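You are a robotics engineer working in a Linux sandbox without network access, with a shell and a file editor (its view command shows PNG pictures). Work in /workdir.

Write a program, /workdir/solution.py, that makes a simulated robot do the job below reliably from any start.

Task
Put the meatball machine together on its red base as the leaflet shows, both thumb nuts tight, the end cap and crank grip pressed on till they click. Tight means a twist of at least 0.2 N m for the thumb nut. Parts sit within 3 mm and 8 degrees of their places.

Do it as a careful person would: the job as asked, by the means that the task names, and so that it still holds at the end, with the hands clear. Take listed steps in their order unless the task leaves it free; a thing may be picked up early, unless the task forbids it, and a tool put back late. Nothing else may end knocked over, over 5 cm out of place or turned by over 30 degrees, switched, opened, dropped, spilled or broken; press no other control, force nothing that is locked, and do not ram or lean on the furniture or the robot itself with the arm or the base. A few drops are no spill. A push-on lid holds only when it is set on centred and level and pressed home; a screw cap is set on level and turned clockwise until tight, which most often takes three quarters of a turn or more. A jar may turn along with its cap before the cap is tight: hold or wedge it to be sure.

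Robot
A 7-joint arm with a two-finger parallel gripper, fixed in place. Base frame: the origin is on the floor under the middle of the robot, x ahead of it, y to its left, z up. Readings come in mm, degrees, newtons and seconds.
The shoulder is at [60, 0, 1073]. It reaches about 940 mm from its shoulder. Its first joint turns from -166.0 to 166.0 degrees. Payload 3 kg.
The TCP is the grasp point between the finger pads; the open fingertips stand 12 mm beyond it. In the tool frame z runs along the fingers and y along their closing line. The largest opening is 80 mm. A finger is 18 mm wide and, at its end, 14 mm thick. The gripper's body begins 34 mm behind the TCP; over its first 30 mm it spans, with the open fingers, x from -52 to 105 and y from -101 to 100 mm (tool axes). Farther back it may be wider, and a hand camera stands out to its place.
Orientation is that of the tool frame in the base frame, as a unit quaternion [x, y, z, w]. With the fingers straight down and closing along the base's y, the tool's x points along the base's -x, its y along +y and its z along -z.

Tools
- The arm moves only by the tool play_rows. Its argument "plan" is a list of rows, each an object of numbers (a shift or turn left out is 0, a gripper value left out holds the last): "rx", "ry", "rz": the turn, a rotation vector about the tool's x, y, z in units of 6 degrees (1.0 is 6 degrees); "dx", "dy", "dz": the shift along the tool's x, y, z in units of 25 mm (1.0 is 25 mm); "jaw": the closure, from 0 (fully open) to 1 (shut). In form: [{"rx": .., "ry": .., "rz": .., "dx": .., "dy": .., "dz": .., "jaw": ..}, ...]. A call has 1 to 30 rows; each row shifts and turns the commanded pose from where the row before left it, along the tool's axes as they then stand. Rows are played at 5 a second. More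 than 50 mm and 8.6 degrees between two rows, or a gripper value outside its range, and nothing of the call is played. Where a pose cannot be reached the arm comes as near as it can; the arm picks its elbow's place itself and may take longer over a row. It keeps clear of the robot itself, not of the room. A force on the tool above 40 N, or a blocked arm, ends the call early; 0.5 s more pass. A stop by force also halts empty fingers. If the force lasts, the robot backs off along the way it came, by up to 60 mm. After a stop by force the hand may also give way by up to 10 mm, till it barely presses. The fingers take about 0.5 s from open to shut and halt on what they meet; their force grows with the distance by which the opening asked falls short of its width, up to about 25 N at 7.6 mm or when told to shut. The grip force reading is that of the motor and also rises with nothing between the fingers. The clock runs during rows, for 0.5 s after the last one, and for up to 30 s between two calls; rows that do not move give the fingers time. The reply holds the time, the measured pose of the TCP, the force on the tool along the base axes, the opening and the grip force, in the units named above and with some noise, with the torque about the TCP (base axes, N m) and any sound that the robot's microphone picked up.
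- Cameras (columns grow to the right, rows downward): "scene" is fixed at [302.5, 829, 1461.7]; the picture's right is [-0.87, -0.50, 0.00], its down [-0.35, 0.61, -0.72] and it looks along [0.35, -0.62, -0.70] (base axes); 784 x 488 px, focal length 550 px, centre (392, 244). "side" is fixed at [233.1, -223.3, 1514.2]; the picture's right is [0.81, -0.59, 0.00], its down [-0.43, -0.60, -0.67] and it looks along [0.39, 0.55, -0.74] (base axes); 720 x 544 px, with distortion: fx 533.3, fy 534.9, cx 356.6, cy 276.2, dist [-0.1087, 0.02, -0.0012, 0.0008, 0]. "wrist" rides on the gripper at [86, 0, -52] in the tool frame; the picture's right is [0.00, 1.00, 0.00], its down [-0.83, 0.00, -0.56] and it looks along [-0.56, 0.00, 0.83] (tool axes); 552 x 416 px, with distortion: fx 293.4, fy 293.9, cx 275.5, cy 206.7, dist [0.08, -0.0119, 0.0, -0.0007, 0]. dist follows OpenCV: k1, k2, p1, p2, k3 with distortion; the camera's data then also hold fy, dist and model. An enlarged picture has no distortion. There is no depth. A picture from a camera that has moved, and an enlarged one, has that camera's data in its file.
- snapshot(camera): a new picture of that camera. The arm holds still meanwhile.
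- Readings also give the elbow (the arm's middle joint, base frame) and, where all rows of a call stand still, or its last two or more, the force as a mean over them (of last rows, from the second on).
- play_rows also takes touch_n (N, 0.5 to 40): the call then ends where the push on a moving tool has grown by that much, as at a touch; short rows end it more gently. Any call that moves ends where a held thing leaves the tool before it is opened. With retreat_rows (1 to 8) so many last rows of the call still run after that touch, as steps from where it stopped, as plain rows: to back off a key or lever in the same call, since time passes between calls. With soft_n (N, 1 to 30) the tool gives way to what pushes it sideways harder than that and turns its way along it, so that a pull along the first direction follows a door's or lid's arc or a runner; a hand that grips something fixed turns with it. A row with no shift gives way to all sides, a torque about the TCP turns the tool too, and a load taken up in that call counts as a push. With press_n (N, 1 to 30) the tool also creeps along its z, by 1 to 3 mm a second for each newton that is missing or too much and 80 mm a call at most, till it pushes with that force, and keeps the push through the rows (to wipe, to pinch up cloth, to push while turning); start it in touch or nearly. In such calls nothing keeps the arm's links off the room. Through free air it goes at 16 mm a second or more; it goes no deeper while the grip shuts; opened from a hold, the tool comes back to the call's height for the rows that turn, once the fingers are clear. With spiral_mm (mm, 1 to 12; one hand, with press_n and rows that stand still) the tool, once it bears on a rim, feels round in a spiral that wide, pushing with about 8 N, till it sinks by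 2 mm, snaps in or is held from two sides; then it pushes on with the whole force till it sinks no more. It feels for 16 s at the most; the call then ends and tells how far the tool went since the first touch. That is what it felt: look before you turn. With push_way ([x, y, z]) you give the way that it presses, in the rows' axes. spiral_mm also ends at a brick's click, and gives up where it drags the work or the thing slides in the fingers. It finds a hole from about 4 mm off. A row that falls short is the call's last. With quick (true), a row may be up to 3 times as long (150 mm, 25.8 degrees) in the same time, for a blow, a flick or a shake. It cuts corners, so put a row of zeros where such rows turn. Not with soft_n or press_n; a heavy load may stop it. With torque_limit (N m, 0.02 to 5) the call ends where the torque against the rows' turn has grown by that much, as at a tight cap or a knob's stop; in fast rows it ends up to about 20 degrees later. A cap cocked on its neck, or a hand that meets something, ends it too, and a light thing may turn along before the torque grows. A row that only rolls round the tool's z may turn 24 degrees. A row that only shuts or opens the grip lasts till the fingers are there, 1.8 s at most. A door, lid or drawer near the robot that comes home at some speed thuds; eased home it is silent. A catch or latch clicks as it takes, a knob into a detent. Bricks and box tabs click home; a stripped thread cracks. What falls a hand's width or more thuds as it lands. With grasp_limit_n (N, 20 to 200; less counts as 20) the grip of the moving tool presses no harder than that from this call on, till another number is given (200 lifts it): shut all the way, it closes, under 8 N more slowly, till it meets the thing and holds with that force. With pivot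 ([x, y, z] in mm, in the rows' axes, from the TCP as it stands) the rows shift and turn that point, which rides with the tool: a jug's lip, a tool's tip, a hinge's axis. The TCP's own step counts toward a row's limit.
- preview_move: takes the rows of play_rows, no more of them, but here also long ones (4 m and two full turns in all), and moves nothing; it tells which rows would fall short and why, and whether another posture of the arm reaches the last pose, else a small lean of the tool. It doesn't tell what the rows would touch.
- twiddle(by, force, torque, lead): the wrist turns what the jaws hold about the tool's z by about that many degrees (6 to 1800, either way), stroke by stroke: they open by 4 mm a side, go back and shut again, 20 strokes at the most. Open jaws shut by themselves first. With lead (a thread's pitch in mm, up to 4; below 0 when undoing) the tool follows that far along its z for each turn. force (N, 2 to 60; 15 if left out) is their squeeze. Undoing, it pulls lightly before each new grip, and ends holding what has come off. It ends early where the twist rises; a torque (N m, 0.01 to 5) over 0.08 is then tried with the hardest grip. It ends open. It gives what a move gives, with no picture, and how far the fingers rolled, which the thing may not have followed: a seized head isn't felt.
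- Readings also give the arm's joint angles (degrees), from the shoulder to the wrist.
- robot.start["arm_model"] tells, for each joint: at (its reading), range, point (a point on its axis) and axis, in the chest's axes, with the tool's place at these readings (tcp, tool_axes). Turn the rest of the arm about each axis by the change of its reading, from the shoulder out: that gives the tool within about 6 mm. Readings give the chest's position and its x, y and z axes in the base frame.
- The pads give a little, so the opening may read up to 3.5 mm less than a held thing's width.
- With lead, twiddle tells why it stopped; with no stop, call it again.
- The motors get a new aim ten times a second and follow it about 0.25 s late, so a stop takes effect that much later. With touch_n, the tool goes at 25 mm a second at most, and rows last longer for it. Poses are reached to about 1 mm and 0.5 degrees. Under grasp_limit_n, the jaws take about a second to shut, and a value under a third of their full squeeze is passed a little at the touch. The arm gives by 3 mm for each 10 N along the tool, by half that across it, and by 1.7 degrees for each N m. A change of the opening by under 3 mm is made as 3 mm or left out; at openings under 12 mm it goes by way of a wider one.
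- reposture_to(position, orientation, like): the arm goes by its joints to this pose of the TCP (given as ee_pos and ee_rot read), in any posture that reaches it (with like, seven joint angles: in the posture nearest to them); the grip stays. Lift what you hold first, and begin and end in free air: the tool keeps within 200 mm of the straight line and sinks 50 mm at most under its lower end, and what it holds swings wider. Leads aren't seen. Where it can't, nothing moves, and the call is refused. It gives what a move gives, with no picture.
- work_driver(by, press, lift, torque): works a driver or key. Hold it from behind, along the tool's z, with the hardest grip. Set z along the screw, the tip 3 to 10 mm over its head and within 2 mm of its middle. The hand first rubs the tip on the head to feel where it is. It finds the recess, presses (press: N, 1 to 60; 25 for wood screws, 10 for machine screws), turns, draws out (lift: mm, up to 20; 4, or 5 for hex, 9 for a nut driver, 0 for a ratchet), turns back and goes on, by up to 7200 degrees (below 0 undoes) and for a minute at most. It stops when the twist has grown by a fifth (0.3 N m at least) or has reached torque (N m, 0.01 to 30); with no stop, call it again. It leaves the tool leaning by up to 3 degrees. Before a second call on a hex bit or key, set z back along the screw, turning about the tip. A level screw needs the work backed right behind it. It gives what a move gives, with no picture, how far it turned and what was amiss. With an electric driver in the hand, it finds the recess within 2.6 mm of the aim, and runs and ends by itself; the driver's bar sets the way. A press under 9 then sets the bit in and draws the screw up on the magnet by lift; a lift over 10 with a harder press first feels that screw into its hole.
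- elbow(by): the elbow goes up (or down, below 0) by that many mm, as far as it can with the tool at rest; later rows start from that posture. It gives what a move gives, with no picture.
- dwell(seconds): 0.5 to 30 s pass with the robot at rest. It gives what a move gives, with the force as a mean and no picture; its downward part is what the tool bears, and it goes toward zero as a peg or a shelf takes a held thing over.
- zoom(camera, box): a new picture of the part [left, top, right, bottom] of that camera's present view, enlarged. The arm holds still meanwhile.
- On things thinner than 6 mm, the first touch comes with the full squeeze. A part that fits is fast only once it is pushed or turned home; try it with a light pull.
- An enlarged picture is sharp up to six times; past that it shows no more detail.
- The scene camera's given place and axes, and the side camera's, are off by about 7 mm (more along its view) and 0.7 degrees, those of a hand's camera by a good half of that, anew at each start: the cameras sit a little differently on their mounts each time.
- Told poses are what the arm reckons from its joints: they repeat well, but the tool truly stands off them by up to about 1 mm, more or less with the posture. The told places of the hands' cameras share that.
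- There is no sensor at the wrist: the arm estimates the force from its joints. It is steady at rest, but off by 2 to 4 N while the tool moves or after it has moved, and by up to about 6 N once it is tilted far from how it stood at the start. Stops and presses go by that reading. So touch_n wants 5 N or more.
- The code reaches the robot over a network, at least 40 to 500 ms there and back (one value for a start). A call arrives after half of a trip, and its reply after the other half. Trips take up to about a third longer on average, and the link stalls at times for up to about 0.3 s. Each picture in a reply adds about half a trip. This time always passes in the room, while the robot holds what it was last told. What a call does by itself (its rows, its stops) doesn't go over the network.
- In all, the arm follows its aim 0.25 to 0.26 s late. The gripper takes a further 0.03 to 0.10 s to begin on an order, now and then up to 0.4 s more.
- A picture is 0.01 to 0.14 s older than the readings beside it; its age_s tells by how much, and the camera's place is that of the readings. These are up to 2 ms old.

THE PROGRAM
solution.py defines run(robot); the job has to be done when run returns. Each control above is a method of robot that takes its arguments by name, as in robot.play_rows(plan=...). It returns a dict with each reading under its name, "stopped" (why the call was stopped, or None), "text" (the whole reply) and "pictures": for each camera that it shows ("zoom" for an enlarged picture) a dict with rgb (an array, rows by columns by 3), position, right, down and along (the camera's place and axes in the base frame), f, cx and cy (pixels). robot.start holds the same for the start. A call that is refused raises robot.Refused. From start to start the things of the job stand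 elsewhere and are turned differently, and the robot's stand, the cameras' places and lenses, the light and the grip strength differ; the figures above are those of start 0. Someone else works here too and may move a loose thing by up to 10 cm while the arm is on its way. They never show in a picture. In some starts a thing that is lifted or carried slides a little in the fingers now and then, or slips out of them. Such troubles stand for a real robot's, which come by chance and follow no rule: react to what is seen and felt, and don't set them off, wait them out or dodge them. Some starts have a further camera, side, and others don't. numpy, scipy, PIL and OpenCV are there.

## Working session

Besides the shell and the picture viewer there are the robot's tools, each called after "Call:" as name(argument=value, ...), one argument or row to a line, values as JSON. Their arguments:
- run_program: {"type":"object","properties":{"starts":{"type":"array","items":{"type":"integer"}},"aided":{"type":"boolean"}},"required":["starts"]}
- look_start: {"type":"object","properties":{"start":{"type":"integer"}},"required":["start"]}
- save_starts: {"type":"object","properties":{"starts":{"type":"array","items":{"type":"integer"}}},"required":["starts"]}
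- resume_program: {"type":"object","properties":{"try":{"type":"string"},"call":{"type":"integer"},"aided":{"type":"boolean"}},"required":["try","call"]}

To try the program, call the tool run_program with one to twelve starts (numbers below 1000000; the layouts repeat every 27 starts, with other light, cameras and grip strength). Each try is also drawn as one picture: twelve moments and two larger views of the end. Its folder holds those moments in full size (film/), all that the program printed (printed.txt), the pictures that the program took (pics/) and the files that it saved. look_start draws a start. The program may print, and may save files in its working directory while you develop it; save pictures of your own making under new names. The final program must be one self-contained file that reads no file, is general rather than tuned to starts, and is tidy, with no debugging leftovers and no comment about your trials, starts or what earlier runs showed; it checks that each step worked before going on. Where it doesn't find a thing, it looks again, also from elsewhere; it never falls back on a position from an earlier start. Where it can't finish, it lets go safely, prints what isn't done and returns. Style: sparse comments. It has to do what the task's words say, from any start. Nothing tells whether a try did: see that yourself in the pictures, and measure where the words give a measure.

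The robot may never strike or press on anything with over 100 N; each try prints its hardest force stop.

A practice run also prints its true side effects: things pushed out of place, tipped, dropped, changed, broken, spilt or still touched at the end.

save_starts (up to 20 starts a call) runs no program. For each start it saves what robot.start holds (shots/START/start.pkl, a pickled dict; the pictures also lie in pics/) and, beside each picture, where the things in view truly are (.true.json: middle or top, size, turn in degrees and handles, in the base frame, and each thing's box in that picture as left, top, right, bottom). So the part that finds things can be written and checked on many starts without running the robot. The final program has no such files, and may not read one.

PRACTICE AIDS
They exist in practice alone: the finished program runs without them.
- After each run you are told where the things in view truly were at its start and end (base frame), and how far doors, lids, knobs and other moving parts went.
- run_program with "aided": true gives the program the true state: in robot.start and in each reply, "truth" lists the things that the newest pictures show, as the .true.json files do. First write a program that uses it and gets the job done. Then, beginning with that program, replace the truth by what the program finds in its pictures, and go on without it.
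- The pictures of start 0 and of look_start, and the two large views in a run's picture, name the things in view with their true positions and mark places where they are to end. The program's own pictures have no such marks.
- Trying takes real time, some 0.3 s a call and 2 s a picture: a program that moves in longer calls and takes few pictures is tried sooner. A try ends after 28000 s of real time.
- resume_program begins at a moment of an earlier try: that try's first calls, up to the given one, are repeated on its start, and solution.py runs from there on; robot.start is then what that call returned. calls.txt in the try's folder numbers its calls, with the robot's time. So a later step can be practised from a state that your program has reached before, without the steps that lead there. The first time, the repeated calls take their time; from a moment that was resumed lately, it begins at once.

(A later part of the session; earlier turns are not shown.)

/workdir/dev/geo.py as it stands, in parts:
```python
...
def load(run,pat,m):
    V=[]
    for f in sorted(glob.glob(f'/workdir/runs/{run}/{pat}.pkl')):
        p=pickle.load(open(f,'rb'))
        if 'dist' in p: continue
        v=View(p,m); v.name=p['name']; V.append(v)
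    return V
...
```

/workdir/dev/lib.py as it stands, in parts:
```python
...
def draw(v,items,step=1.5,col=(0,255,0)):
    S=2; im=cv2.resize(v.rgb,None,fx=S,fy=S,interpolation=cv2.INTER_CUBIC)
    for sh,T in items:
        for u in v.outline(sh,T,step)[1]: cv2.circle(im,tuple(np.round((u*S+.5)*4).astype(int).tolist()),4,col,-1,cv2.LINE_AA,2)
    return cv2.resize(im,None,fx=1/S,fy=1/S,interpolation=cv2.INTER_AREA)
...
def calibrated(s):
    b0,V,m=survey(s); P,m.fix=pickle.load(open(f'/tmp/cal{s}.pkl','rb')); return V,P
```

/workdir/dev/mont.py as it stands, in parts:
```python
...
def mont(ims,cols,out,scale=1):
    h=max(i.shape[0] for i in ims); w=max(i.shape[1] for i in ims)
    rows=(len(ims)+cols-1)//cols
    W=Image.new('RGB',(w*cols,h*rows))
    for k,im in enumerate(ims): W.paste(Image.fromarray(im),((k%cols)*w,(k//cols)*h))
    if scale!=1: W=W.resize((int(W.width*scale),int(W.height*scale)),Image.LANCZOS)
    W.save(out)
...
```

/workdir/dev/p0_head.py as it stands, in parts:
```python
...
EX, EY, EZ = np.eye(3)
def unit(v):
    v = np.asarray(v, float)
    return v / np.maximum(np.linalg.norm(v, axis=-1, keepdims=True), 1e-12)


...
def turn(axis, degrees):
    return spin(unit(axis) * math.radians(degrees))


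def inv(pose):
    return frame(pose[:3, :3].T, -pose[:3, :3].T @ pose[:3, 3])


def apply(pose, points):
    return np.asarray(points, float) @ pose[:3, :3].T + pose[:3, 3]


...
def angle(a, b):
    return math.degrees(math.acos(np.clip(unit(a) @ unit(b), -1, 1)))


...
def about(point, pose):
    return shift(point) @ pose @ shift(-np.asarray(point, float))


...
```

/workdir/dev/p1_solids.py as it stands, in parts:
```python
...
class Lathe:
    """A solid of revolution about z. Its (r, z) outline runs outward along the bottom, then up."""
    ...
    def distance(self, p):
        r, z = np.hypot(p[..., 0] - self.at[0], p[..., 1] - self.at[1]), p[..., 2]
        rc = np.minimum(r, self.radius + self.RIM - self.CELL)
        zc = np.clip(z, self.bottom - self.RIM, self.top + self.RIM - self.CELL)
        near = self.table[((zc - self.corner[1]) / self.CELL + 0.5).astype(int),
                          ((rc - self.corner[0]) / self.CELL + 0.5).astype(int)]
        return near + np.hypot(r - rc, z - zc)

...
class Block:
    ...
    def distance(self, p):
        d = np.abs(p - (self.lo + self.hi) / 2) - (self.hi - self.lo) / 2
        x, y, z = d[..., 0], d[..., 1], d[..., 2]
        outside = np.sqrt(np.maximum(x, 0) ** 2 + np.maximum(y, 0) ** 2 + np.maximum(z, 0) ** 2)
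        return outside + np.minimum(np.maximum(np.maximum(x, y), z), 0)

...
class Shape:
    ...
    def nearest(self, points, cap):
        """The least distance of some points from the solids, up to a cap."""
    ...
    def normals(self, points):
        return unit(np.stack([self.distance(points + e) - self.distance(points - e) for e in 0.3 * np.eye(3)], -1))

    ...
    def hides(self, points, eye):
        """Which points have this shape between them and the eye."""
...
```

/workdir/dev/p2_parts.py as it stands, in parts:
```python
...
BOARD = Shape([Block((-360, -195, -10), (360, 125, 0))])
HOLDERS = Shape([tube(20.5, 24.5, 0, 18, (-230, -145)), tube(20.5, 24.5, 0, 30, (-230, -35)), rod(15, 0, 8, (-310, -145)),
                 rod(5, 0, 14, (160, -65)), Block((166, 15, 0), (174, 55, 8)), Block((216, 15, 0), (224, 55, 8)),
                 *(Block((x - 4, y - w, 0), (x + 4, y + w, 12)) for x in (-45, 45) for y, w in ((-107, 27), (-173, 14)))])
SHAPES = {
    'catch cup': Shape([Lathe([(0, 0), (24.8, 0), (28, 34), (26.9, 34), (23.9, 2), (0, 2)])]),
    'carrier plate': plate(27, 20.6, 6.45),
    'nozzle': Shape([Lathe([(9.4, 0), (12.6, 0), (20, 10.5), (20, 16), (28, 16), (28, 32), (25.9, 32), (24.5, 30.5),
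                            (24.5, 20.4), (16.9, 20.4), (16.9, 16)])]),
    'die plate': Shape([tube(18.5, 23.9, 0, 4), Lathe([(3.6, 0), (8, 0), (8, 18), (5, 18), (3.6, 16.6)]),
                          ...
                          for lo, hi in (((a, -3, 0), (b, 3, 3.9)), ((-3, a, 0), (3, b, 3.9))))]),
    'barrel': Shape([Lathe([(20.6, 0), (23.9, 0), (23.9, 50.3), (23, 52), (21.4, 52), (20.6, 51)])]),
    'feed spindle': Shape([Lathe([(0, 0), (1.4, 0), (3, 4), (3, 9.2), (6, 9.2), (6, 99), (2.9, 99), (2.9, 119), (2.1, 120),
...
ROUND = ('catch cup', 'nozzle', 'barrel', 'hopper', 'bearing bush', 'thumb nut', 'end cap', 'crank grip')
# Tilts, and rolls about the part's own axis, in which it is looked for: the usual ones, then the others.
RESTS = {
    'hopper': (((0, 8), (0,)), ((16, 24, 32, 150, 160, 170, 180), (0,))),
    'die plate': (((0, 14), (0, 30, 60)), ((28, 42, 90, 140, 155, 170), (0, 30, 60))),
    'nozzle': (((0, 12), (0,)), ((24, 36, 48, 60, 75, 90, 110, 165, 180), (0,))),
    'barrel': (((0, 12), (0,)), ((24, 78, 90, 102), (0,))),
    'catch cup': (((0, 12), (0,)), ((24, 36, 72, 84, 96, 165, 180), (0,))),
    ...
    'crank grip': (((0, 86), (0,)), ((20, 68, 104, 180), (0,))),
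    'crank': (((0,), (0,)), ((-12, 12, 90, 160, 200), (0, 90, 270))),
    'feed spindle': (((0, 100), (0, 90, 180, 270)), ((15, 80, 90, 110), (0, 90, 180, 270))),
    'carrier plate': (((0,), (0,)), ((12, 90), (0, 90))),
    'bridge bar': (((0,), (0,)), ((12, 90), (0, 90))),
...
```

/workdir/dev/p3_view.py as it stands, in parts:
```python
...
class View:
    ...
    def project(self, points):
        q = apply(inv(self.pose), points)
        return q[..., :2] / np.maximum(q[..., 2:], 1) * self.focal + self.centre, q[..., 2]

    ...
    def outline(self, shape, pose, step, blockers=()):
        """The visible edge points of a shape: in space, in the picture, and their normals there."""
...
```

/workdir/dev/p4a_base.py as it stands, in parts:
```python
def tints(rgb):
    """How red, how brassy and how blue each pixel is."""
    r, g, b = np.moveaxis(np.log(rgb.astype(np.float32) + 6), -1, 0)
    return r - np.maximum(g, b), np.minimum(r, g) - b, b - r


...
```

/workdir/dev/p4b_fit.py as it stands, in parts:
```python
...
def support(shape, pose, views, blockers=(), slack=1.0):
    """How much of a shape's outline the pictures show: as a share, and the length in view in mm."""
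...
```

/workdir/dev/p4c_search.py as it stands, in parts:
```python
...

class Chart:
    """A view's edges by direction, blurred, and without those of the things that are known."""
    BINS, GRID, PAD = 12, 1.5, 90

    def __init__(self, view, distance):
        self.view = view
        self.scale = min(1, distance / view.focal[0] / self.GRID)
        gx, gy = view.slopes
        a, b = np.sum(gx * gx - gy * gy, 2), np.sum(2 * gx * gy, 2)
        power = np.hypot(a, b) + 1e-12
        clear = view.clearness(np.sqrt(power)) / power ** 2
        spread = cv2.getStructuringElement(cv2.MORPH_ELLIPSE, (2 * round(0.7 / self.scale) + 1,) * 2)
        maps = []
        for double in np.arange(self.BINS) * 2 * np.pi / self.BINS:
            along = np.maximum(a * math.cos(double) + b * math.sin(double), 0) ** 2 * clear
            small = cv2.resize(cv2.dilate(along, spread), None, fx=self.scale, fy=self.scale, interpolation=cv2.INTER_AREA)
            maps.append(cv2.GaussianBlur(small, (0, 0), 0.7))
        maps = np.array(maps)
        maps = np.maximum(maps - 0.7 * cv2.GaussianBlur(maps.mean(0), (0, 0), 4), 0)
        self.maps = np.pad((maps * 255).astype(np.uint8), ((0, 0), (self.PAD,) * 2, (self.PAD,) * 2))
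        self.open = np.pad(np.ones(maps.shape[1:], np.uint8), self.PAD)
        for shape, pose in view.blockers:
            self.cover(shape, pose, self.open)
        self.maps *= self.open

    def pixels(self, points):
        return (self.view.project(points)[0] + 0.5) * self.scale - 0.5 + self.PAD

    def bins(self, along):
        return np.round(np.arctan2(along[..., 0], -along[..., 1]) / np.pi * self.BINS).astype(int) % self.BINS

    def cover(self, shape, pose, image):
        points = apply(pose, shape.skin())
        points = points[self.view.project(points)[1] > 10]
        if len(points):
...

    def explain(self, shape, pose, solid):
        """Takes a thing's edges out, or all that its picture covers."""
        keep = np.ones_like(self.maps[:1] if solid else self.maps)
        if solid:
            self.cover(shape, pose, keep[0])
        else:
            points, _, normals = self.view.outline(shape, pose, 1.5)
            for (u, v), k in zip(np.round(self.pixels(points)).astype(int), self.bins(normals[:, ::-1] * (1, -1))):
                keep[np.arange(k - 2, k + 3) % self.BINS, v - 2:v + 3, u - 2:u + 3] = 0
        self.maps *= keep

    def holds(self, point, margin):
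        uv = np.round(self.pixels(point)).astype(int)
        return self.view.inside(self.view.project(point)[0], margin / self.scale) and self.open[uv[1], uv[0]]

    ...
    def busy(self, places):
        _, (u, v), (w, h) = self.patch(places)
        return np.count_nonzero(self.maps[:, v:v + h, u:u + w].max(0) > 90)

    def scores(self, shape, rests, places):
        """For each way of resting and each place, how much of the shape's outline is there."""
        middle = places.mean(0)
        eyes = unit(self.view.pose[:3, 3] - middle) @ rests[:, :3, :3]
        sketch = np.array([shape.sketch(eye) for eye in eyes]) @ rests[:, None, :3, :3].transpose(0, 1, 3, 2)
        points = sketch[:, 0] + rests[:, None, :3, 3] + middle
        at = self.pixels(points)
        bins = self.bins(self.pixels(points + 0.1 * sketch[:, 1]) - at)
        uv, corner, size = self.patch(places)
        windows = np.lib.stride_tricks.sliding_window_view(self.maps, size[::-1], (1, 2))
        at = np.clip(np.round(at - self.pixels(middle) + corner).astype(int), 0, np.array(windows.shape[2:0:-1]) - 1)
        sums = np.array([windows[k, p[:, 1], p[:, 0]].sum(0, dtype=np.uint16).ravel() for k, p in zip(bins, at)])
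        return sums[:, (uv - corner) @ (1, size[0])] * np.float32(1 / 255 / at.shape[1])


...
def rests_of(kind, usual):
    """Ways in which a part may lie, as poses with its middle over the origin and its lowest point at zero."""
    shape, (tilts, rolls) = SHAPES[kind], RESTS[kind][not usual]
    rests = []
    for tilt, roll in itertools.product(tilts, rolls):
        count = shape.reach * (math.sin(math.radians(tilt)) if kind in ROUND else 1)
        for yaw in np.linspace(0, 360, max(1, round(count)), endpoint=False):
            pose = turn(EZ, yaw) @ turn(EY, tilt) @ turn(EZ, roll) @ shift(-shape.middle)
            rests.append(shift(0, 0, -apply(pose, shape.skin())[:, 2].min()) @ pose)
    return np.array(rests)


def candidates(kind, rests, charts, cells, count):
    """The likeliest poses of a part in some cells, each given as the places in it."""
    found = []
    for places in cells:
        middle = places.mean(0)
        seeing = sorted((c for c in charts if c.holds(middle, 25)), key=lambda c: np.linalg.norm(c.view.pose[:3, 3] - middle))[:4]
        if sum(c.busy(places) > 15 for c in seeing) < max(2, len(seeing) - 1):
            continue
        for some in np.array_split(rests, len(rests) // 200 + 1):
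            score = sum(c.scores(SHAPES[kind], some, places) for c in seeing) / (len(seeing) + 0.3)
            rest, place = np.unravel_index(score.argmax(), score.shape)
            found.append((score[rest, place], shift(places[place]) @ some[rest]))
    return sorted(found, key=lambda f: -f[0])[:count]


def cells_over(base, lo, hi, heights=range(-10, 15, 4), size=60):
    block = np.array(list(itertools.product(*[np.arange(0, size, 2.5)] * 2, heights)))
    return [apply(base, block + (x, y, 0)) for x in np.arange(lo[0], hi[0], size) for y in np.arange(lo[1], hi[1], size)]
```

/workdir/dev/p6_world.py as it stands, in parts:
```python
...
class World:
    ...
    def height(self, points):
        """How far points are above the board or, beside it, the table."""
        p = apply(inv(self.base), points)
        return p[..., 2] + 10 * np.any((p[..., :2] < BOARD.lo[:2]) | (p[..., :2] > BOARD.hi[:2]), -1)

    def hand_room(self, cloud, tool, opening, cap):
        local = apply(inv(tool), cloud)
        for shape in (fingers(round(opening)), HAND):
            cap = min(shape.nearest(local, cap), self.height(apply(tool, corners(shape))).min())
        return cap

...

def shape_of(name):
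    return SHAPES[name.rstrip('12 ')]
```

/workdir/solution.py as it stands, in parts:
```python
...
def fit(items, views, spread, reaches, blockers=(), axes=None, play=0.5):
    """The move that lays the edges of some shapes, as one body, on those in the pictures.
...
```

View /tmp/a.png

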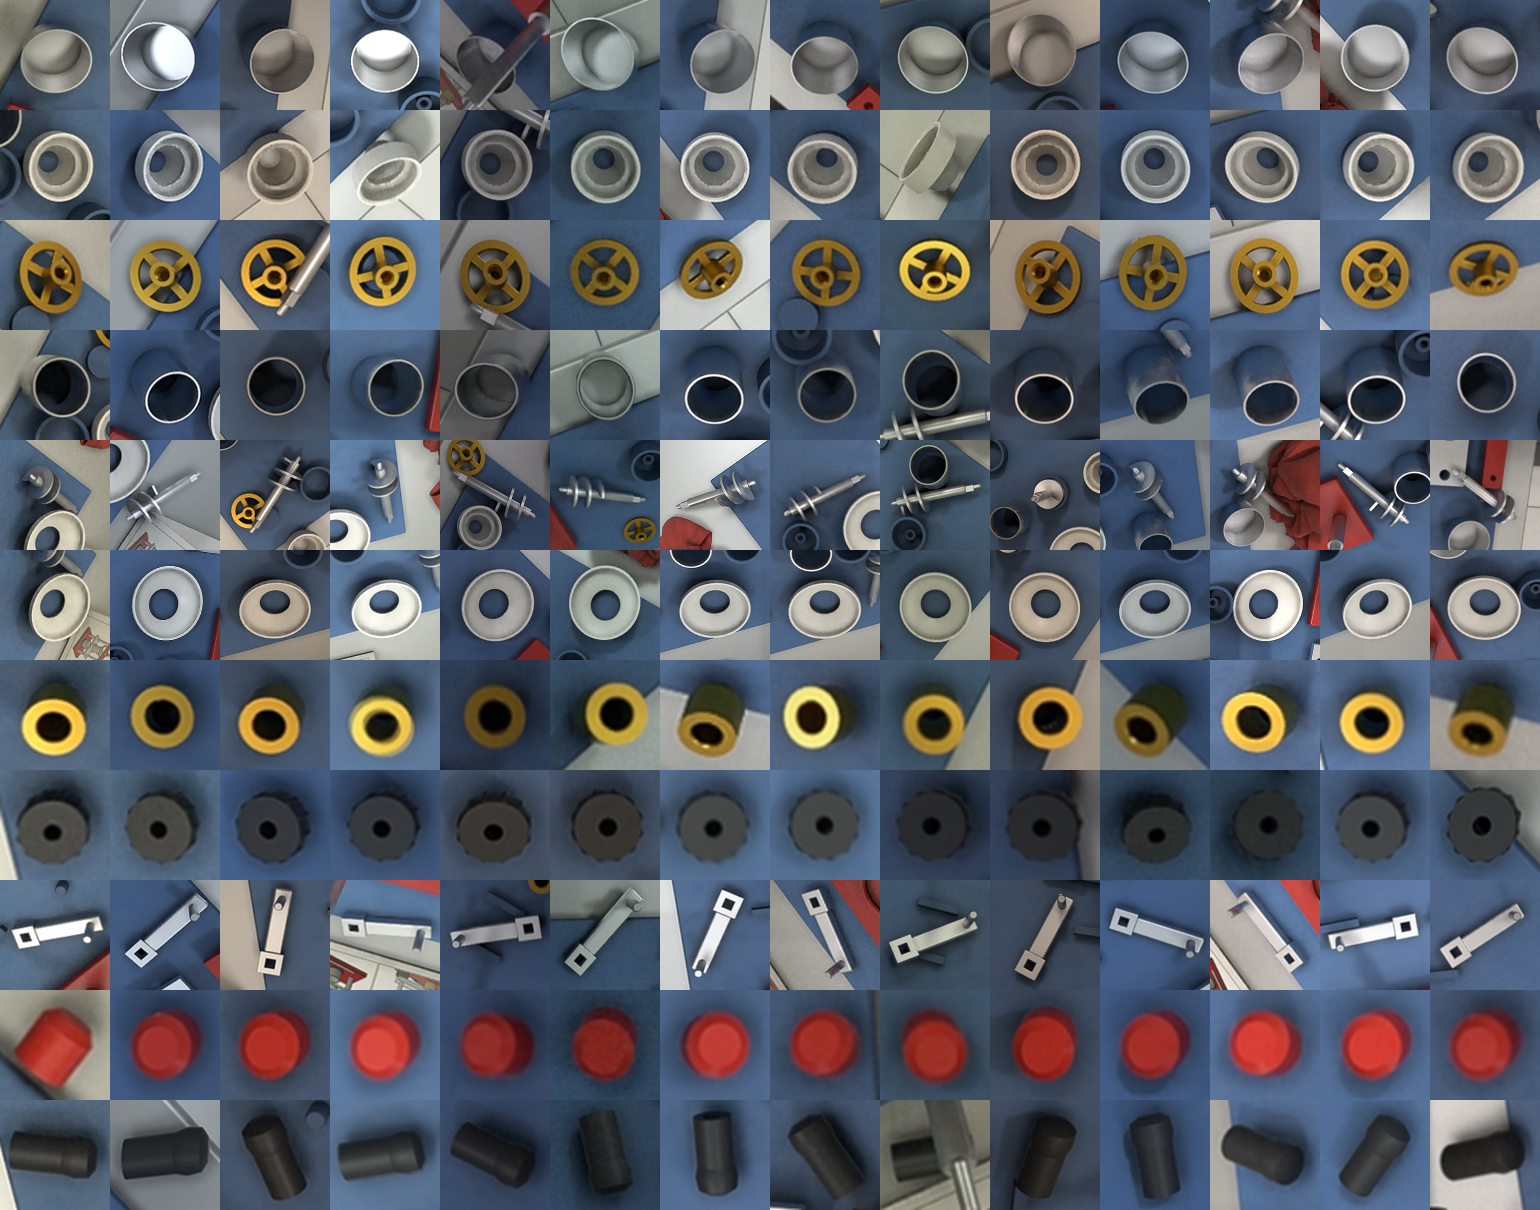

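```bash
cd /workdir/dev; python3 - <<'EOF'
s=open('p4c_search.py').read()
s=s.replace('''        self.maps *= self.open

''','''        self.maps *= self.open
        self.coloured = self.maps

    def favour(self, colour):
        """Weighs the edges by whether that colour lies next to them."""
        mask = cv2.resize(has_colour(self.view.rgb, colour).astype(np.float32), None, fx=self.scale, fy=self.scale,
                          interpolation=cv2.INTER_AREA)
        near = np.pad(cv2.dilate(mask, np.ones((5, 5), np.uint8)), self.PAD)
        self.coloured = (self.maps * (near if colour != 'plain' else 0.5 + 0.5 * near)).astype(np.uint8)

''')
s=s.replace("np.count_nonzero(self.maps[:, v:v + h","np.count_nonzero(self.coloured[:, v:v + h").replace("sliding_window_view(self.maps,","sliding_window_view(self.coloured,")
s=s.replace('''class Chart:''','''def has_colour(rgb, colour):
    red, brass, blue = tints(rgb)
    if colour == 'red':
        return red > 0.6
    if colour == 'brass':
        return (brass > 0.25) & (red < 0.6)
    plain = (red < 0.3) & (brass < 0.3) & (blue < 0.3)
    return plain & (rgb.max(-1) < 95) if colour == 'black' else plain


def colour_share(shape, pose, views, colour, blockers):
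    shares = [np.ones(1, bool)]
    for view in views:
        eye, points = view.pose[:3, 3], shape.skin()[::len(shape.skin()) // 120 + 1]
        points = points[np.sum(shape.normals(points) * unit(apply(inv(pose), eye) - points), 1) > 0.4]
        points = apply(pose, points)
        for other, where in ((shape, pose), *blockers, *view.blockers):
            points = points[~other.hides(apply(inv(where), points), apply(inv(where), eye))]
        uv = view.project(points)[0]
        u, v = np.round(uv[view.inside(uv)]).astype(int).T
        shares.append(has_colour(view.rgb[v, u], colour))
    return np.concatenate(shares).mean()


def quality(kind, pose, views, blockers):
    """How well the pictures bear out that a part is there; about 0.6 when it is, under 0.35 when it isn't."""
    shape = SHAPES[kind]
    share, length = support(shape, pose, views, blockers)
    tint = colour_share(shape, pose, views, COLOURS.get(kind, 'plain'), blockers)
    return share * min(1, tint / (0.15 if kind == 'barrel' else 0.4)) * length / (length + 0.3 * shape.reach)


def polish(kind, pose, views, blockers, spread=(8, 8, 8, 2, 2, 2), twins=False):
    """Fits a part, and with twins also the poses that look much like it. Returns the quality and the pose."""
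    shape = SHAPES[kind]

    def fitted(start):
        pose = fit([(shape, start)], views, spread, blockers) @ start
        return quality(kind, pose, views, blockers), pose

    best = fitted(pose)
    if twins and best[0] > 0.25:
        turns = [turn(EX, 180)] + [turn(axis, 12) for axis in (EX, EY, -EX, -EY)]
        turns += [turn(EZ, roll) for roll in {'feed spindle': range(45, 360, 45), 'die plate': (30, 60)}.get(kind, ())]
        for twin in turns:
            other = fitted(best[1] @ about(shape.middle, twin))
            best = other if other[0] > best[0] + 0.005 else best
    return best


class Chart:''')
s=s.replace('''    for tilt, roll in itertools.product(tilts, rolls):
''','''    for tilt, roll in itertools.product(tilts, rolls):
        if tilt == 0 and roll and kind != 'crank':
            continue
''').replace("turn(EY, tilt) @ turn(EZ, roll) @ shift","turn(EY, tilt) @ turn(EX if kind in FLAT else EZ, roll) @ shift").replace(" and kind != 'crank':"," and kind not in FLAT:")
s=s.replace('''    found = []
    for places in cells:''','''    found = []
    for chart in charts:
        chart.favour(COLOURS.get(kind, 'plain'))
    for places in cells:''')
s=s.replace('''def cells_over(''','''def seek(world, names, views, cells):
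    """Looks for parts, the plainest to see first, and enters those that are found in the world."""
    middle = np.mean([c[0] for c in cells], 0)
    charts = [Chart(v, min(np.linalg.norm(v.pose[:3, 3] - middle), 1.2 * (v.pose[2, 3] - middle[2]))) for v in views]
    for chart in charts:
        chart.explain(BOARD, world.base, False)
        for shape, pose in world.things():
            chart.explain(shape, pose, shape is not HOLDERS)
    for usual, enough in ((True, 0.5), (False, 0.42), (True, 0.42), (True, 0.33), (False, 0.33)):
        for name in sorted(names, key=lambda n: list(RESTS).index(kind_of(n))):
            if name in world.poses:
                continue
            kind, things = kind_of(name), world.things()
            rests = rests_of(kind, True) if usual else np.concatenate([rests_of(kind, True), rests_of(kind, False)])
            tried = [polish(kind, pose, views, things) for _, pose in candidates(kind, rests, charts, cells, 4)]
            tried = [t for t in tried if world.has_room_for(SHAPES[kind], t[1])]
            if tried:
                worth, pose = polish(kind, max(tried, key=lambda t: t[0])[1], views, things, twins=True)
                if worth > enough and world.has_room_for(SHAPES[kind], pose):
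                    world.poses[name] = pose
                    for chart in charts:
                        chart.explain(SHAPES[kind], pose, True)


def cells_over(''')
open('p4c_search.py','w').write(s)
s=open('p2_parts.py').read()
s=s.replace('''# Tilts, and''','''FLAT = ('crank', 'carrier plate', 'bridge bar')
COLOURS = {'die plate': 'brass', 'bearing bush': 'brass', 'end cap': 'red', 'bridge bar': 'red',
           'thumb nut': 'black', 'crank grip': 'black'}
# Tilts, and''')
s=s.replace("'crank': (((0,), (0,)), ((-12, 12, 90, 160, 200), (0, 90, 270))),","'crank': (((0,), (0,)), ((-20, -10, 0, 10, 20), (0, 90, 180, 270))),")
s=s.replace("(((0,), (0,)), ((12, 90), (0, 90)))","(((0,), (0,)), ((0, 10), (-20, 0, 20, 90)))")
open('p2_parts.py','w').write(s)
s=open('p6_world.py').read()
s=s.replace('''def shape_of(name):
    return SHAPES[name.rstrip('12 ')]''','''def kind_of(name):
    return name.rstrip('12 ')


def shape_of(name):
    return SHAPES[kind_of(name)]''')
s=s.replace('''    def hand_room(''','''    def has_room_for(self, shape, pose):
        """Whether a part can be there: neither sunk into anything nor afloat."""
        skin = apply(pose, shape.skin())
        rooms = [other.nearest(apply(inv(where), skin), 10) for other, where in self.things()]
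        inside = sum(np.mean(other.distance(apply(inv(where), skin)) < 0) for other, where in self.things())
        return inside < 0.08 and -5 < min(*rooms, self.height(skin).min()) < 4

    def hand_room(''')
open('p6_world.py','w').write(s)
EOF
cat > t_det.py <<'EOF'
from lib import *
NAMES=['catch cup','nozzle','die plate','barrel','feed spindle','hopper','bearing bush','thumb nut 1','thumb nut 2','crank','end cap','crank grip']
for s in map(int,sys.argv[1:]):
    t0=time.time()
    V,P=calibrated(s); V=V[:6]; b=P[0]; TT=pickle.load(open(f'/tmp/true{s}.pkl','rb'))
    w=World(b); w.poses={'carrier plate':P[1],'bridge bar':P[2]}
    seek(w,NAMES,V,cells_over(b,(-450,-270),(450,210)))
    o=''
    for n in NAMES:
        if n not in w.poses: o+=f' [{n} MISSING]'; continue
        T=w.poses[n]; sh=shape_of(n)
        e,a=min((np.linalg.norm(apply(T,sh.middle)-apply(U,sh.middle)),angle(T[:3,2],U[:3,2])) for k,U in TT if k==kind_of(n))
        o+=' %.2f'%quality(kind_of(n),T,V,w.things([n]))
        if e>1.5 or a>4: o+=f'[{n} {e:.1f} {a:.0f}]'
    print(s,o,'%.0fs'%(time.time()-t0),flush=True)
    pickle.dump(w.poses,open(f'/tmp/found{s}.pkl','wb'))
EOF
export OMP_NUM_THREADS=1 OPENBLAS_NUM_THREADS=1; python3 t_det.py 0 1 2 3 4 5 6 > /tmp/o1 & python3 t_det.py 7 8 9 10 11 12 13 >/tmp/o2; wait; cat /tmp/o1 /tmp/o2
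```

```text
0  0.47 0.58 0.51 [barrel MISSING] 0.50 0.59 0.62 0.63 0.60 0.51 0.39[end cap 0.6 75] 0.51 47s
1  0.57 0.66 0.59 0.64 0.50 0.67 0.61 0.65 0.64 0.53 0.75 0.66 29s
2  0.52 0.57 0.58 0.60 0.57 0.64 0.66 0.63 0.63 0.52 0.72 0.63 35s
3  0.52 0.57 [die plate MISSING] 0.62 0.59 0.64 0.58 0.65 0.61 0.52 0.74 0.59 42s
4  0.49 0.59 0.56 0.53 0.53 0.62 0.56 0.62 0.61 0.50 0.62 0.56 50s
5  0.47 0.56 0.52 0.53[barrel 0.7 179] 0.47 0.61 0.48 0.56 0.53 0.52 0.62 0.52 59s
6  0.53 0.62 0.60 0.62 0.51 0.65 0.58 0.65 0.63 0.56 0.69 0.64 24s
7  0.47 0.58 0.59 0.66[barrel 1.1 180] 0.50 0.61 0.60 0.60 0.59 0.53 0.63 0.58 35s
8  0.52 [nozzle MISSING] 0.60 0.61 0.53 0.63 0.53 0.62 0.61 0.51 0.69 0.59 41s
9  0.55 0.59 0.63 0.61 [feed spindle MISSING] 0.65 0.58 0.64 0.59 0.54 0.72 0.57 97s
10  0.51 0.63 0.61 0.55 0.59 0.64 0.56 0.63 0.61 0.54 0.71 0.59 37s
11  0.52 0.60 0.59 0.61 0.52 0.66 0.59 0.64 0.62 0.51 0.69 0.51 26s
12  0.51 0.60 0.60 0.68[barrel 1.1 180] 0.53 0.64 0.56 0.65 0.62 0.54 0.70 0.61 27s
13  0.43 0.55 0.50 0.60[barrel 1.1 180] [feed spindle MISSING] 0.59 0.48 0.57 0.57 0.49[crank 1.6 7] 0.63 0.45 115s
```

```bash
cd /workdir/dev; cat > t.py <<'EOF'
from lib import *
sets={}
for s in range(14):
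    V,P=calibrated(s); b=P[0]; TT=pickle.load(open(f'/tmp/true{s}.pkl','rb'))
    w=World(b); w.poses={'carrier plate':P[1],'bridge bar':P[2]}
    for i,(k,T) in enumerate(TT): w.poses[k+(' 2' if k in w.poses else '')]=T
    for n,T in w.poses.items():
        sh=shape_of(n); skin=apply(T,sh.skin()); th=w.things([n])
        rooms=[o.nearest(apply(inv(wh),skin),10) for o,wh in th]; ins=sum(np.mean(o.distance(apply(inv(wh),skin))<0) for o,wh in th)
        h=w.height(skin).min(); lo=min(*rooms,h)
        if ins>.03 or lo<-1.5 or lo>1.5: print(s,n,'inside %.2f room %.1f h %.1f'%(ins,min(rooms),h),np.argmin(rooms),apply(inv(b),apply(T,sh.middle)),round(angle(T[:3,2],EZ)))
    sets[s]=(V,w)
ims=[]
for s,n in ((0,'barrel'),(3,'die plate'),(8,'nozzle'),(9,'feed spindle'),(13,'feed spindle')):
    V,w=sets[s]; T=w.poses[n]; sh=shape_of(n); c=apply(T,sh.middle)
    for v in sorted([v for v in V[:6] if v.inside(v.project(c)[0],30)],key=lambda v:np.linalg.norm(v.pose[:3,3]-c))[:3]:
        uv,d=v.project(c); h=int(80*v.focal[0]/d)
        ims.append(cv2.resize(cv2.getRectSubPix(draw(v,[(sh,T)],4),(2*h,2*h),tuple(map(float,uv))),(330,330),interpolation=cv2.INTER_CUBIC))
mont(ims,6,'/tmp/a.png')
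EOF
python3 t.py
```

```text
0 carrier plate inside 0.05 room -0.7 h 11.2 1 [   0.06 -107.09   15.36] 0
0 bridge bar inside 0.04 room -0.7 h 11.2 1 [   0.08 -172.96   15.39] 1
0 die plate inside 0.00 room -1.0 h -1.6 1 [-348.05 -148.8    10.43] 13
0 feed spindle inside 0.00 room 10.0 h -2.1 0 [-322.4    57.55   14.81] 102
0 crank inside 0.00 room 6.9 h -2.6 1 [134.14 -23.24  14.63] 0
0 crank grip inside 0.00 room 10.0 h -1.9 0 [226.42  96.19   9.7 ] 85
1 carrier plate inside 0.05 room -0.9 h 11.0 1 [  -0.02 -107.14   15.17] 0
1 bridge bar inside 0.04 room -1.0 h 10.9 1 [   0.   -173.05   15.3 ] 2
1 die plate inside 0.00 room 10.0 h -1.6 0 [-241.38 -205.8     4.83] 19
1 feed spindle inside 0.00 room 10.0 h -2.1 0 [-167.82  162.8     6.79] 93
1 crank inside 0.00 room 10.0 h -2.6 0 [ 120.92 -150.77   14.78] 1
2 carrier plate inside 0.05 room -0.8 h 11.1 1 [  -0.04 -107.12   15.26] 0
2 bridge bar inside 0.04 room -0.9 h 11.1 1 [  -0.03 -173.08   15.42] 2
2 feed spindle inside 0.00 room -0.5 h -1.9 1 [-285.36 -121.14   17.78] 90
2 crank inside 0.00 room 10.0 h -2.8 0 [157.39 104.58  14.7 ] 2
3 carrier plate inside 0.05 room -1.3 h 10.6 1 [   0.08 -107.12   14.88] 0
3 bridge bar inside 0.04 room -1.3 h 10.7 1 [   0.07 -173.13   14.86] 0
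3 die plate inside 0.11 room -1.6 h 6.3 1 [-310.18 -145.44   15.44] 1
3 feed spindle inside 0.00 room 10.0 h -3.4 0 [-333.82   34.13   13.48] 102
3 crank inside 0.00 room 10.0 h -2.3 0 [ 29.08 115.55  14.75] 1
3 end cap inside 0.00 room 10.0 h -1.7 0 [ 300.39 -145.31    6.36] 0
3 crank grip inside 0.00 room 10.0 h -2.0 0 [213.62  86.92   9.16] 86
4 carrier plate inside 0.05 room -0.7 h 11.2 1 [   0.1  -107.1    15.33] 0
4 bridge bar inside 0.04 room -0.9 h 11.1 1 [   0.09 -172.98   15.34] 1
4 catch cup inside 0.00 room 10.0 h -1.7 0 [-73.86 104.17  15.81] 1
4 nozzle inside 0.01 room -1.6 h 0.6 1 [-270.82 -158.83   17.3 ] 3
4 die plate inside 0.00 room 0.1 h -1.6 7 [-342.19 -213.18    3.43] 15
4 feed spindle inside 0.01 room -2.4 h 1.7 1 [-318.97 -161.19   20.16] 110
4 crank inside 0.02 room -2.1 h 4.2 1 [194.08  29.98  22.5 ] 5
5 carrier plate inside 0.05 room -0.8 h 11.1 1 [   0.01 -106.92   15.31] 0
5 bridge bar inside 0.04 room -1.2 h 10.8 1 [  -0.02 -172.81   15.14] 1
5 catch cup inside 0.00 room 10.0 h -1.5 0 [-128.87 -217.1    10.75] 13
5 feed spindle inside 0.00 room 10.0 h -1.9 0 [-159.84  -11.97   14.13] 101
5 crank inside 0.00 room 10.0 h -3.3 0 [ 151.7  -184.07   14.55] 1
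6 carrier plate inside 0.05 room -0.7 h 11.2 1 [   0.02 -107.13   15.36] 0
6 bridge bar inside 0.04 room -0.7 h 11.2 1 [   0.03 -173.07   15.45] 1
6 feed spindle inside 0.00 room 10.0 h -2.3 0 [-363.85  104.07   10.94] 109
6 crank inside 0.00 room 10.0 h -3.2 0 [155.38  90.64  14.01] 1
7 carrier plate inside 0.05 room -0.6 h 11.4 1 [   0.07 -107.08   15.45] 0
7 bridge bar inside 0.04 room -1.0 h 10.9 1 [   0.05 -172.83   15.26] 1
7 crank inside 0.00 room 10.0 h -2.4 0 [ 1.85 98.02 14.77] 1
8 carrier plate inside 0.05 room -0.9 h 11.1 1 [   0.04 -107.11   15.2 ] 0
8 bridge bar inside 0.04 room -1.3 h 10.6 1 [  -0.03 -173.08   14.98] 1
8 feed spindle inside 0.00 room 2.2 h -2.7 7 [-293.59  -36.6    16.89] 90
8 crank inside 0.03 room -2.1 h -2.0 1 [201.06  39.17  20.01] 10
9 carrier plate inside 0.05 room -0.9 h 11.1 1 [   0.02 -107.11   15.2 ] 0
9 bridge bar inside 0.04 room -1.1 h 10.8 1 [  -0.04 -172.99   15.16] 1
9 die plate inside 0.00 room 7.8 h -2.0 1 [-322.36 -190.03    7.11] 0
9 crank inside 0.00 room 10.0 h -2.8 0 [231.22 -10.74  14.53] 1
10 carrier plate inside 0.05 room -0.9 h 11.1 1 [  -0.02 -107.1    15.28] 0
10 bridge bar inside 0.04 room -1.1 h 10.8 1 [  -0.02 -173.05   15.15] 1
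10 die plate inside 0.00 room 8.4 h -1.8 1 [-304.55 -192.      7.42] 1
10 feed spindle inside 0.00 room 6.3 h -1.9 7 [-295.13   16.91   14.99] 102
10 bearing bush inside 0.00 room 10.0 h -2.0 0 [219.44 112.55  10.23] 1
10 crank inside 0.00 room 10.0 h -2.5 0 [ 146.33 -127.36   14.92] 1
10 thumb nut 2 inside 0.00 room 10.0 h -2.0 0 [159.41 104.19   5.28] 2
11 carrier plate inside 0.05 room -1.0 h 11.0 1 [   0.07 -107.07   15.18] 0
11 bridge bar inside 0.04 room -1.1 h 10.9 1 [   0.04 -173.03   15.18] 1
11 die plate inside 0.00 room 10.0 h -2.3 0 [-271.51 -214.62    2.54] 15
11 feed spindle inside 0.00 room 5.3 h -1.9 4 [-383.06  -60.72   15.86] 92
11 crank inside 0.00 room 10.0 h -2.8 0 [  2.76 107.13  14.36] 1
11 crank grip inside 0.00 room 10.0 h -1.8 0 [250.87  93.37   9.59] 85
12 carrier plate inside 0.05 room -0.7 h 11.3 1 [  -0.01 -107.03   15.35] 0
12 bridge bar inside 0.04 room -1.1 h 10.8 1 [   0.   -172.75   15.34] 2
12 feed spindle inside 0.00 room 8.4 h -1.7 0 [-122.77  -13.79   14.61] 102
12 bearing bush inside 0.00 room 10.0 h -1.7 0 [187.98  97.43  10.47] 0
12 crank inside 0.00 room 1.7 h -2.6 1 [156.79   3.05  14.64] 0
12 crank grip inside 0.00 room 10.0 h -1.9 0 [290.42 -80.77   8.89] 88
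13 carrier plate inside 0.05 room -0.5 h 11.5 1 [   0.07 -107.09   15.63] 0
13 bridge bar inside 0.04 room -1.0 h 10.9 1 [   0.22 -172.81   15.3 ] 2
13 catch cup inside 0.00 room 10.0 h -2.0 0 [-149.49 -144.94   15.37] 1
13 bearing bush inside 0.00 room 10.0 h -1.8 0 [ 37.74 114.98  10.53] 1
13 crank inside 0.00 room 1.8 h -2.5 1 [254.93 -11.88  14.73] 2
13 crank grip inside 0.00 room 10.0 h -1.6 0 [109.36 138.38   5.  ] 66
```

View /tmp/a.png

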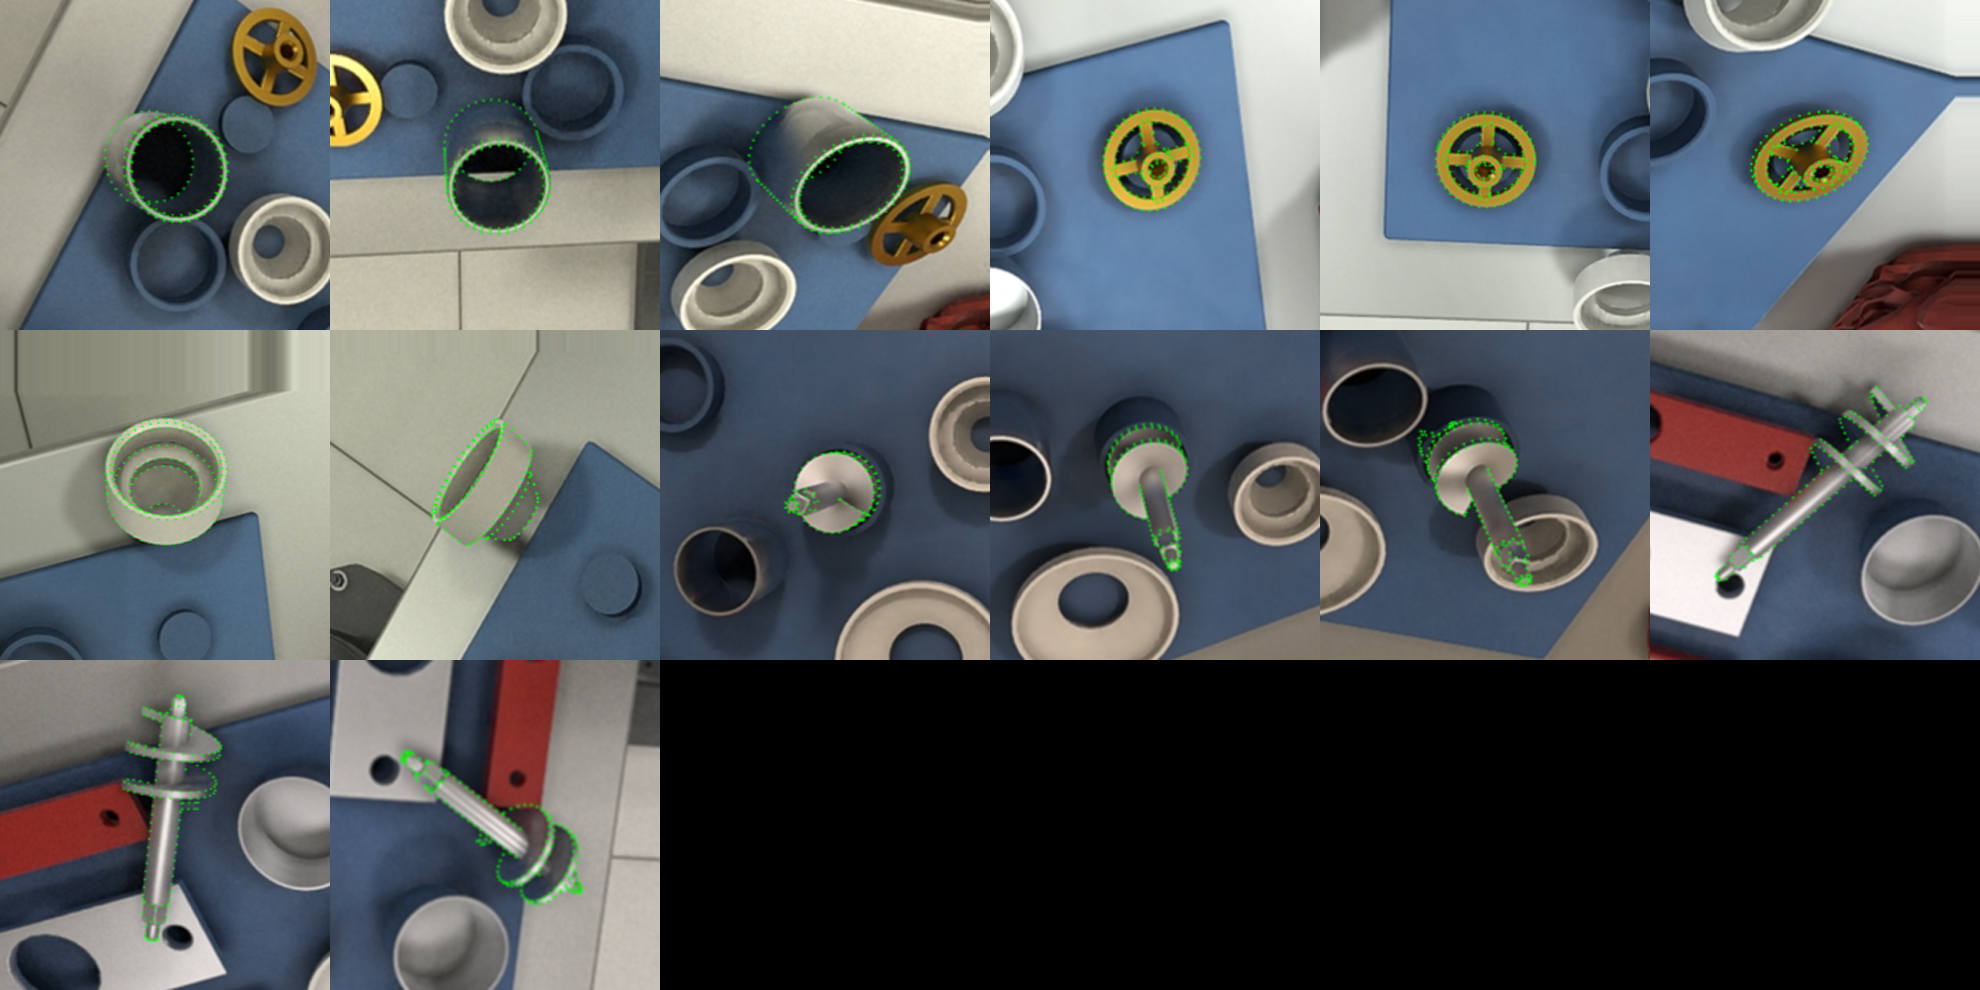

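```bash
cd /workdir/dev; python3 - <<'EOF'
s=open('p4c_search.py').read()
i=s.index('    def explain('); j=s.index('    def holds(')
s=s[:i]+'''    def explain(self, shape, pose, solid=True):
        """Takes a thing's edges out, and dims what else its picture covers."""
        if solid:
            bare = np.ones_like(self.open)
            self.cover(shape, pose, bare)
            self.maps[:, bare == 0] = self.maps[:, bare == 0] * 0.6
        _, uv, normals = self.view.outline(shape, pose, 1.5)
        for (u, v), k in zip(np.round(uv * self.scale).astype(int) + self.PAD, self.bins(normals[:, ::-1] * (1, -1))):
            self.maps[np.arange(k - 2, k + 3) % self.BINS, v - 2:v + 3, u - 2:u + 3] = 0

'''+s[j:]
s=s.replace('''        mask = cv2.resize(has_colour(self.view.rgb, colour).astype(np.float32), None, fx=self.scale, fy=self.scale,
                          interpolation=cv2.INTER_AREA)
        near = np.pad(cv2.dilate(mask, np.ones((5, 5), np.uint8)), self.PAD)
        self.coloured = (self.maps * (near if colour != 'plain' else 0.5 + 0.5 * near)).astype(np.uint8)
''','''        mask = has_colour(self.view.rgb, colour).astype(np.float32)
        if colour == 'plain':
            mask += 0.5 * (tints(self.view.rgb)[2] >= 0.3)
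        mask = cv2.resize(mask, None, fx=self.scale, fy=self.scale, interpolation=cv2.INTER_AREA)
        self.coloured = (self.maps * np.pad(cv2.dilate(mask, np.ones((5, 5), np.uint8)), self.PAD)).astype(np.uint8)
''')
s=s.replace("c.holds(middle, 25)","c.holds(middle, 5)")
s=s.replace('''        for some in np.array_split(rests, len(rests) // 200 + 1):
''','''        for stance in np.unique(np.round(rests[:, 2, 2])):
            some = rests[np.round(rests[:, 2, 2]) == stance]
''')
s=s.replace('''        turns = [turn(EX, 180)] + [turn(axis, 12) for axis in (EX, EY, -EX, -EY)]
''','''        turns = [turn(EX, 180)] * (kind != 'barrel') + [turn(axis, 12) for axis in (EX, EY, -EX, -EY)]
''')
s=s.replace("candidates(kind, rests, charts, cells, 4)","candidates(kind, rests, charts, cells, 6)")
open('p4c_search.py','w').write(s)
s=open('p6_world.py').read()
s=s.replace("inside < 0.08 and -5 <","inside < 0.2 and -6 <")
open('p6_world.py','w').write(s)
s=open('p2_parts.py').read()
s=s.replace("Lathe([(20.6, 0), (23.9, 0), (23.9, 50.3), (23, 52), (21.4, 52), (20.6, 51)])","Lathe([(21.4, 0), (23, 0), (23.9, 1.7), (23.9, 50.3), (23, 52), (21.4, 52), (20.6, 51), (20.6, 1)])")
open('p2_parts.py','w').write(s)
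EOF
export OMP_NUM_THREADS=1 OPENBLAS_NUM_THREADS=1; python3 t_det.py 0 1 2 3 4 5 6 > /tmp/o1 & python3 t_det.py 7 8 9 10 11 12 13 >/tmp/o2; wait; cat /tmp/o1 /tmp/o2
```

```text
0  0.47 0.58 0.52 0.53 0.46 0.59 0.62 0.63 0.60 0.51 0.48 0.51 65s
1  0.57 0.66 0.59 0.60 0.50 0.67 0.61 0.65 0.64 0.53 0.75 0.66 31s
2  0.52 0.57 0.58 0.57 0.57 0.64 0.66 0.63 0.63 0.52 0.72 0.63 38s
3  0.52 0.57 0.61 0.58 0.59 0.64 0.58 0.65 0.61 0.52 0.74 0.59 40s
4  0.49 0.59 0.56 0.52 0.53 0.62 0.56 0.62 0.61 0.50 0.62 0.56 56s
5  0.46 0.56 0.52 0.52 0.47 0.61 0.48 0.56 0.53 0.52 0.62 0.52 63s
6  0.53 0.62 0.60 0.58 0.50 0.65 0.58 0.65 0.63 0.56 0.69 0.64 53s
7  0.47 0.58 0.59 0.59 0.50 0.61 0.60 0.60 0.59 0.53 0.63 0.58 37s
8  0.52 0.55 0.60 0.59 0.55 0.63 0.53 0.62 0.61 0.51 0.69 0.59 60s
9  0.55 0.59 0.63 0.58 [feed spindle MISSING] 0.65 0.58 0.64 0.59 0.54 0.72 0.57 108s
10  0.51 0.63 0.61 0.53 0.59 0.64 0.56 0.63 0.61 0.54 0.71 0.59 33s
11  0.52 0.60 0.58 0.58 0.52 0.66 0.59 0.64 0.62 0.51 0.69 0.51 30s
12  0.51 0.60 0.60 0.60 0.53 0.64 0.56 0.65 0.62 0.54 0.70 0.61 33s
13  0.43 0.55 0.50 0.54 0.49 0.59 0.48 0.57 0.57 0.49[crank 1.6 7] 0.63 0.45 87s
```

```bash
cd /workdir/dev; sed -i 's/((True, 0.5), (False, 0.42), (True, 0.42), (True, 0.33), (False, 0.33))/((True, 0.45), (False, 0.4), (False, 0.33))/' p4c_search.py
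sed -i 's/cells_over(b,(-450,-270),(450,210)))/cells_over(b,(-450,-270),(450,210))+cells_over(b,(-235,-40),(-230,-35),size=10))/' t_det.py
export OMP_NUM_THREADS=1 OPENBLAS_NUM_THREADS=1; python3 t_det.py 9 13 0 & python3 -m cProfile -s tottime t_det.py 1 | head -30; wait
```

```text
1  0.57 0.66 0.59 0.60 0.49 0.67 0.61 0.65 0.64 0.53 0.75 0.66 39s
         12274762 function calls (12259626 primitive calls) in 39.572 seconds

   Ordered by: internal time

   ncalls  tottime  percall  cumtime  percall filename:lineno(function)
   696992    8.676    0.000    8.676    0.000 {method 'reduce' of 'numpy.ufunc' objects}
     2873    4.428    0.002   13.239    0.005 p4c_search.py:125(scores)
    57120    3.026    0.000   12.618    0.000 p1_solids.py:170(hides)
   144829    2.619    0.000    3.332    0.000 p1_solids.py:27(distance)
   135702    2.450    0.000    2.450    0.000 p1_solids.py:59(distance)
    43046    1.285    0.000    2.268    0.000 p3_view.py:31(project)
   166224    1.088    0.000    1.121    0.000 p0_head.py:42(apply)
     6883    0.842    0.000    0.842    0.000 p4b_fit.py:1(agreement)
   199268    0.726    0.000    1.795    0.000 _linalg.py:2623(norm)
    22657    0.635    0.000    0.782    0.000 p1_solids.py:84(distance)
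   156720    0.582    0.000    1.166    0.000 p0_head.py:38(inv)
     3798    0.501    0.000   12.275    0.003 p3_view.py:46(outline)
   119113    0.451    0.000    3.810    0.000 p1_solids.py:159(sketch)
   457325    0.436    0.000    0.436    0.000 {method 'astype' of 'numpy.ndarray' objects}
   180043    0.409    0.000    0.448    0.000 _methods.py:98(_clip)
   100220    0.390    0.000    1.178    0.000 p0_head.py:13(unit)
     1086    0.387    0.000    0.445    0.000 p4a_base.py:1(tints)
   152741    0.346    0.000    0.346    0.000 {built-in method numpy.array}
   119981    0.340    0.000    6.901    0.000 p1_solids.py:114(distance)
      102    0.300    0.003    0.777    0.008 p4c_search.py:103(explain)
    25958    0.294    0.000    0.972    0.000 p1_solids.py:3(segment_points)
   166104    0.293    0.000    0.396    0.000 _twodim_base_impl.py:176(eye)
     1230    0.289    0.000    0.619    0.001 p4b_fit.py:6(descend)
    31195    0.274    0.000    1.431    0.000 p1_solids.py:42(limbs)
9  0.55 0.59 0.62 0.58 [feed spindle MISSING] 0.65 0.58 0.64 0.59 0.54 0.72 0.57 97s
13  0.42[catch cup 1.6 4] 0.55 0.50 0.54 0.49 0.59 0.48 0.57 0.57 0.49[crank 1.6 7] 0.63 0.45 64s
0  0.47 0.58 0.52 0.53 0.47 0.59 0.62 0.63 0.60 0.51 0.48 0.51 31s
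```

```bash
cd /workdir/dev; cat > t.py <<'EOF'
from lib import *
s=9
V,P=calibrated(s); V=V[:6]; b=P[0]; TT=pickle.load(open(f'/tmp/true{s}.pkl','rb'))
w=World(b); w.poses=pickle.load(open(f'/tmp/found{s}.pkl','rb'))
T=[U for k,U in TT if k=='feed spindle'][0]; sh=SHAPES['feed spindle']
print((inv(b)@T)[:3,3],quality('feed spindle',T,V,w.things()),w.has_room_for(sh,T))
charts=[Chart(v,1.2*(v.pose[2,3]-750)) for v in V]
for c in charts:
    c.explain(BOARD,b,False)
    for shp,p in w.things(): c.explain(shp,p,shp is not HOLDERS)
for cells in (cells_over(b,(-235,-40),(-230,-35),size=10),cells_over(b,(-270,-90),(-200,0))):
  for sc,U in candidates('feed spindle',rests_of('feed spindle',True),charts,cells,6):
    q,U2=polish('feed spindle',U,V,w.things())
    print('%.2f %.2f'%(sc,q),(inv(b)@U)[:3,3],angle(U[:3,2],EZ),(inv(b)@U2)[:3,3],w.has_room_for(sh,U2))
  print()
EOF
python3 t.py
```

```text
[-230.06  -35.17    0.38] 0.6282787598728089 True
0.15 0.63 [-230.    -35.      2.01] 0.0 [-230.09  -35.24    0.37] True
0.07 0.11 [-177.62  -51.47   36.3 ] 100.0 [-178.74  -52.7    35.1 ] True

0.15 0.62 [-227.5   -32.5     2.01] 0.0 [-230.05  -35.18    0.37] True
0.10 0.21 [-240.    -25.     -1.99] 0.0 [-239.45  -25.04   -2.19] True
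0.09 0.11 [-205.    -25.     -9.99] 0.0 [-203.83  -23.4   -11.43] False
0.09 0.12 [-231.24  -43.06   42.09] 100.0 [-232.18  -42.59   40.32] True
0.09 0.10 [-259.07   20.28   22.1 ] 100.0 [-259.82   23.74   22.49] True
0.08 0.11 [-182.63  -46.48   30.27] 100.0 [-183.75  -43.25   29.22] True
```

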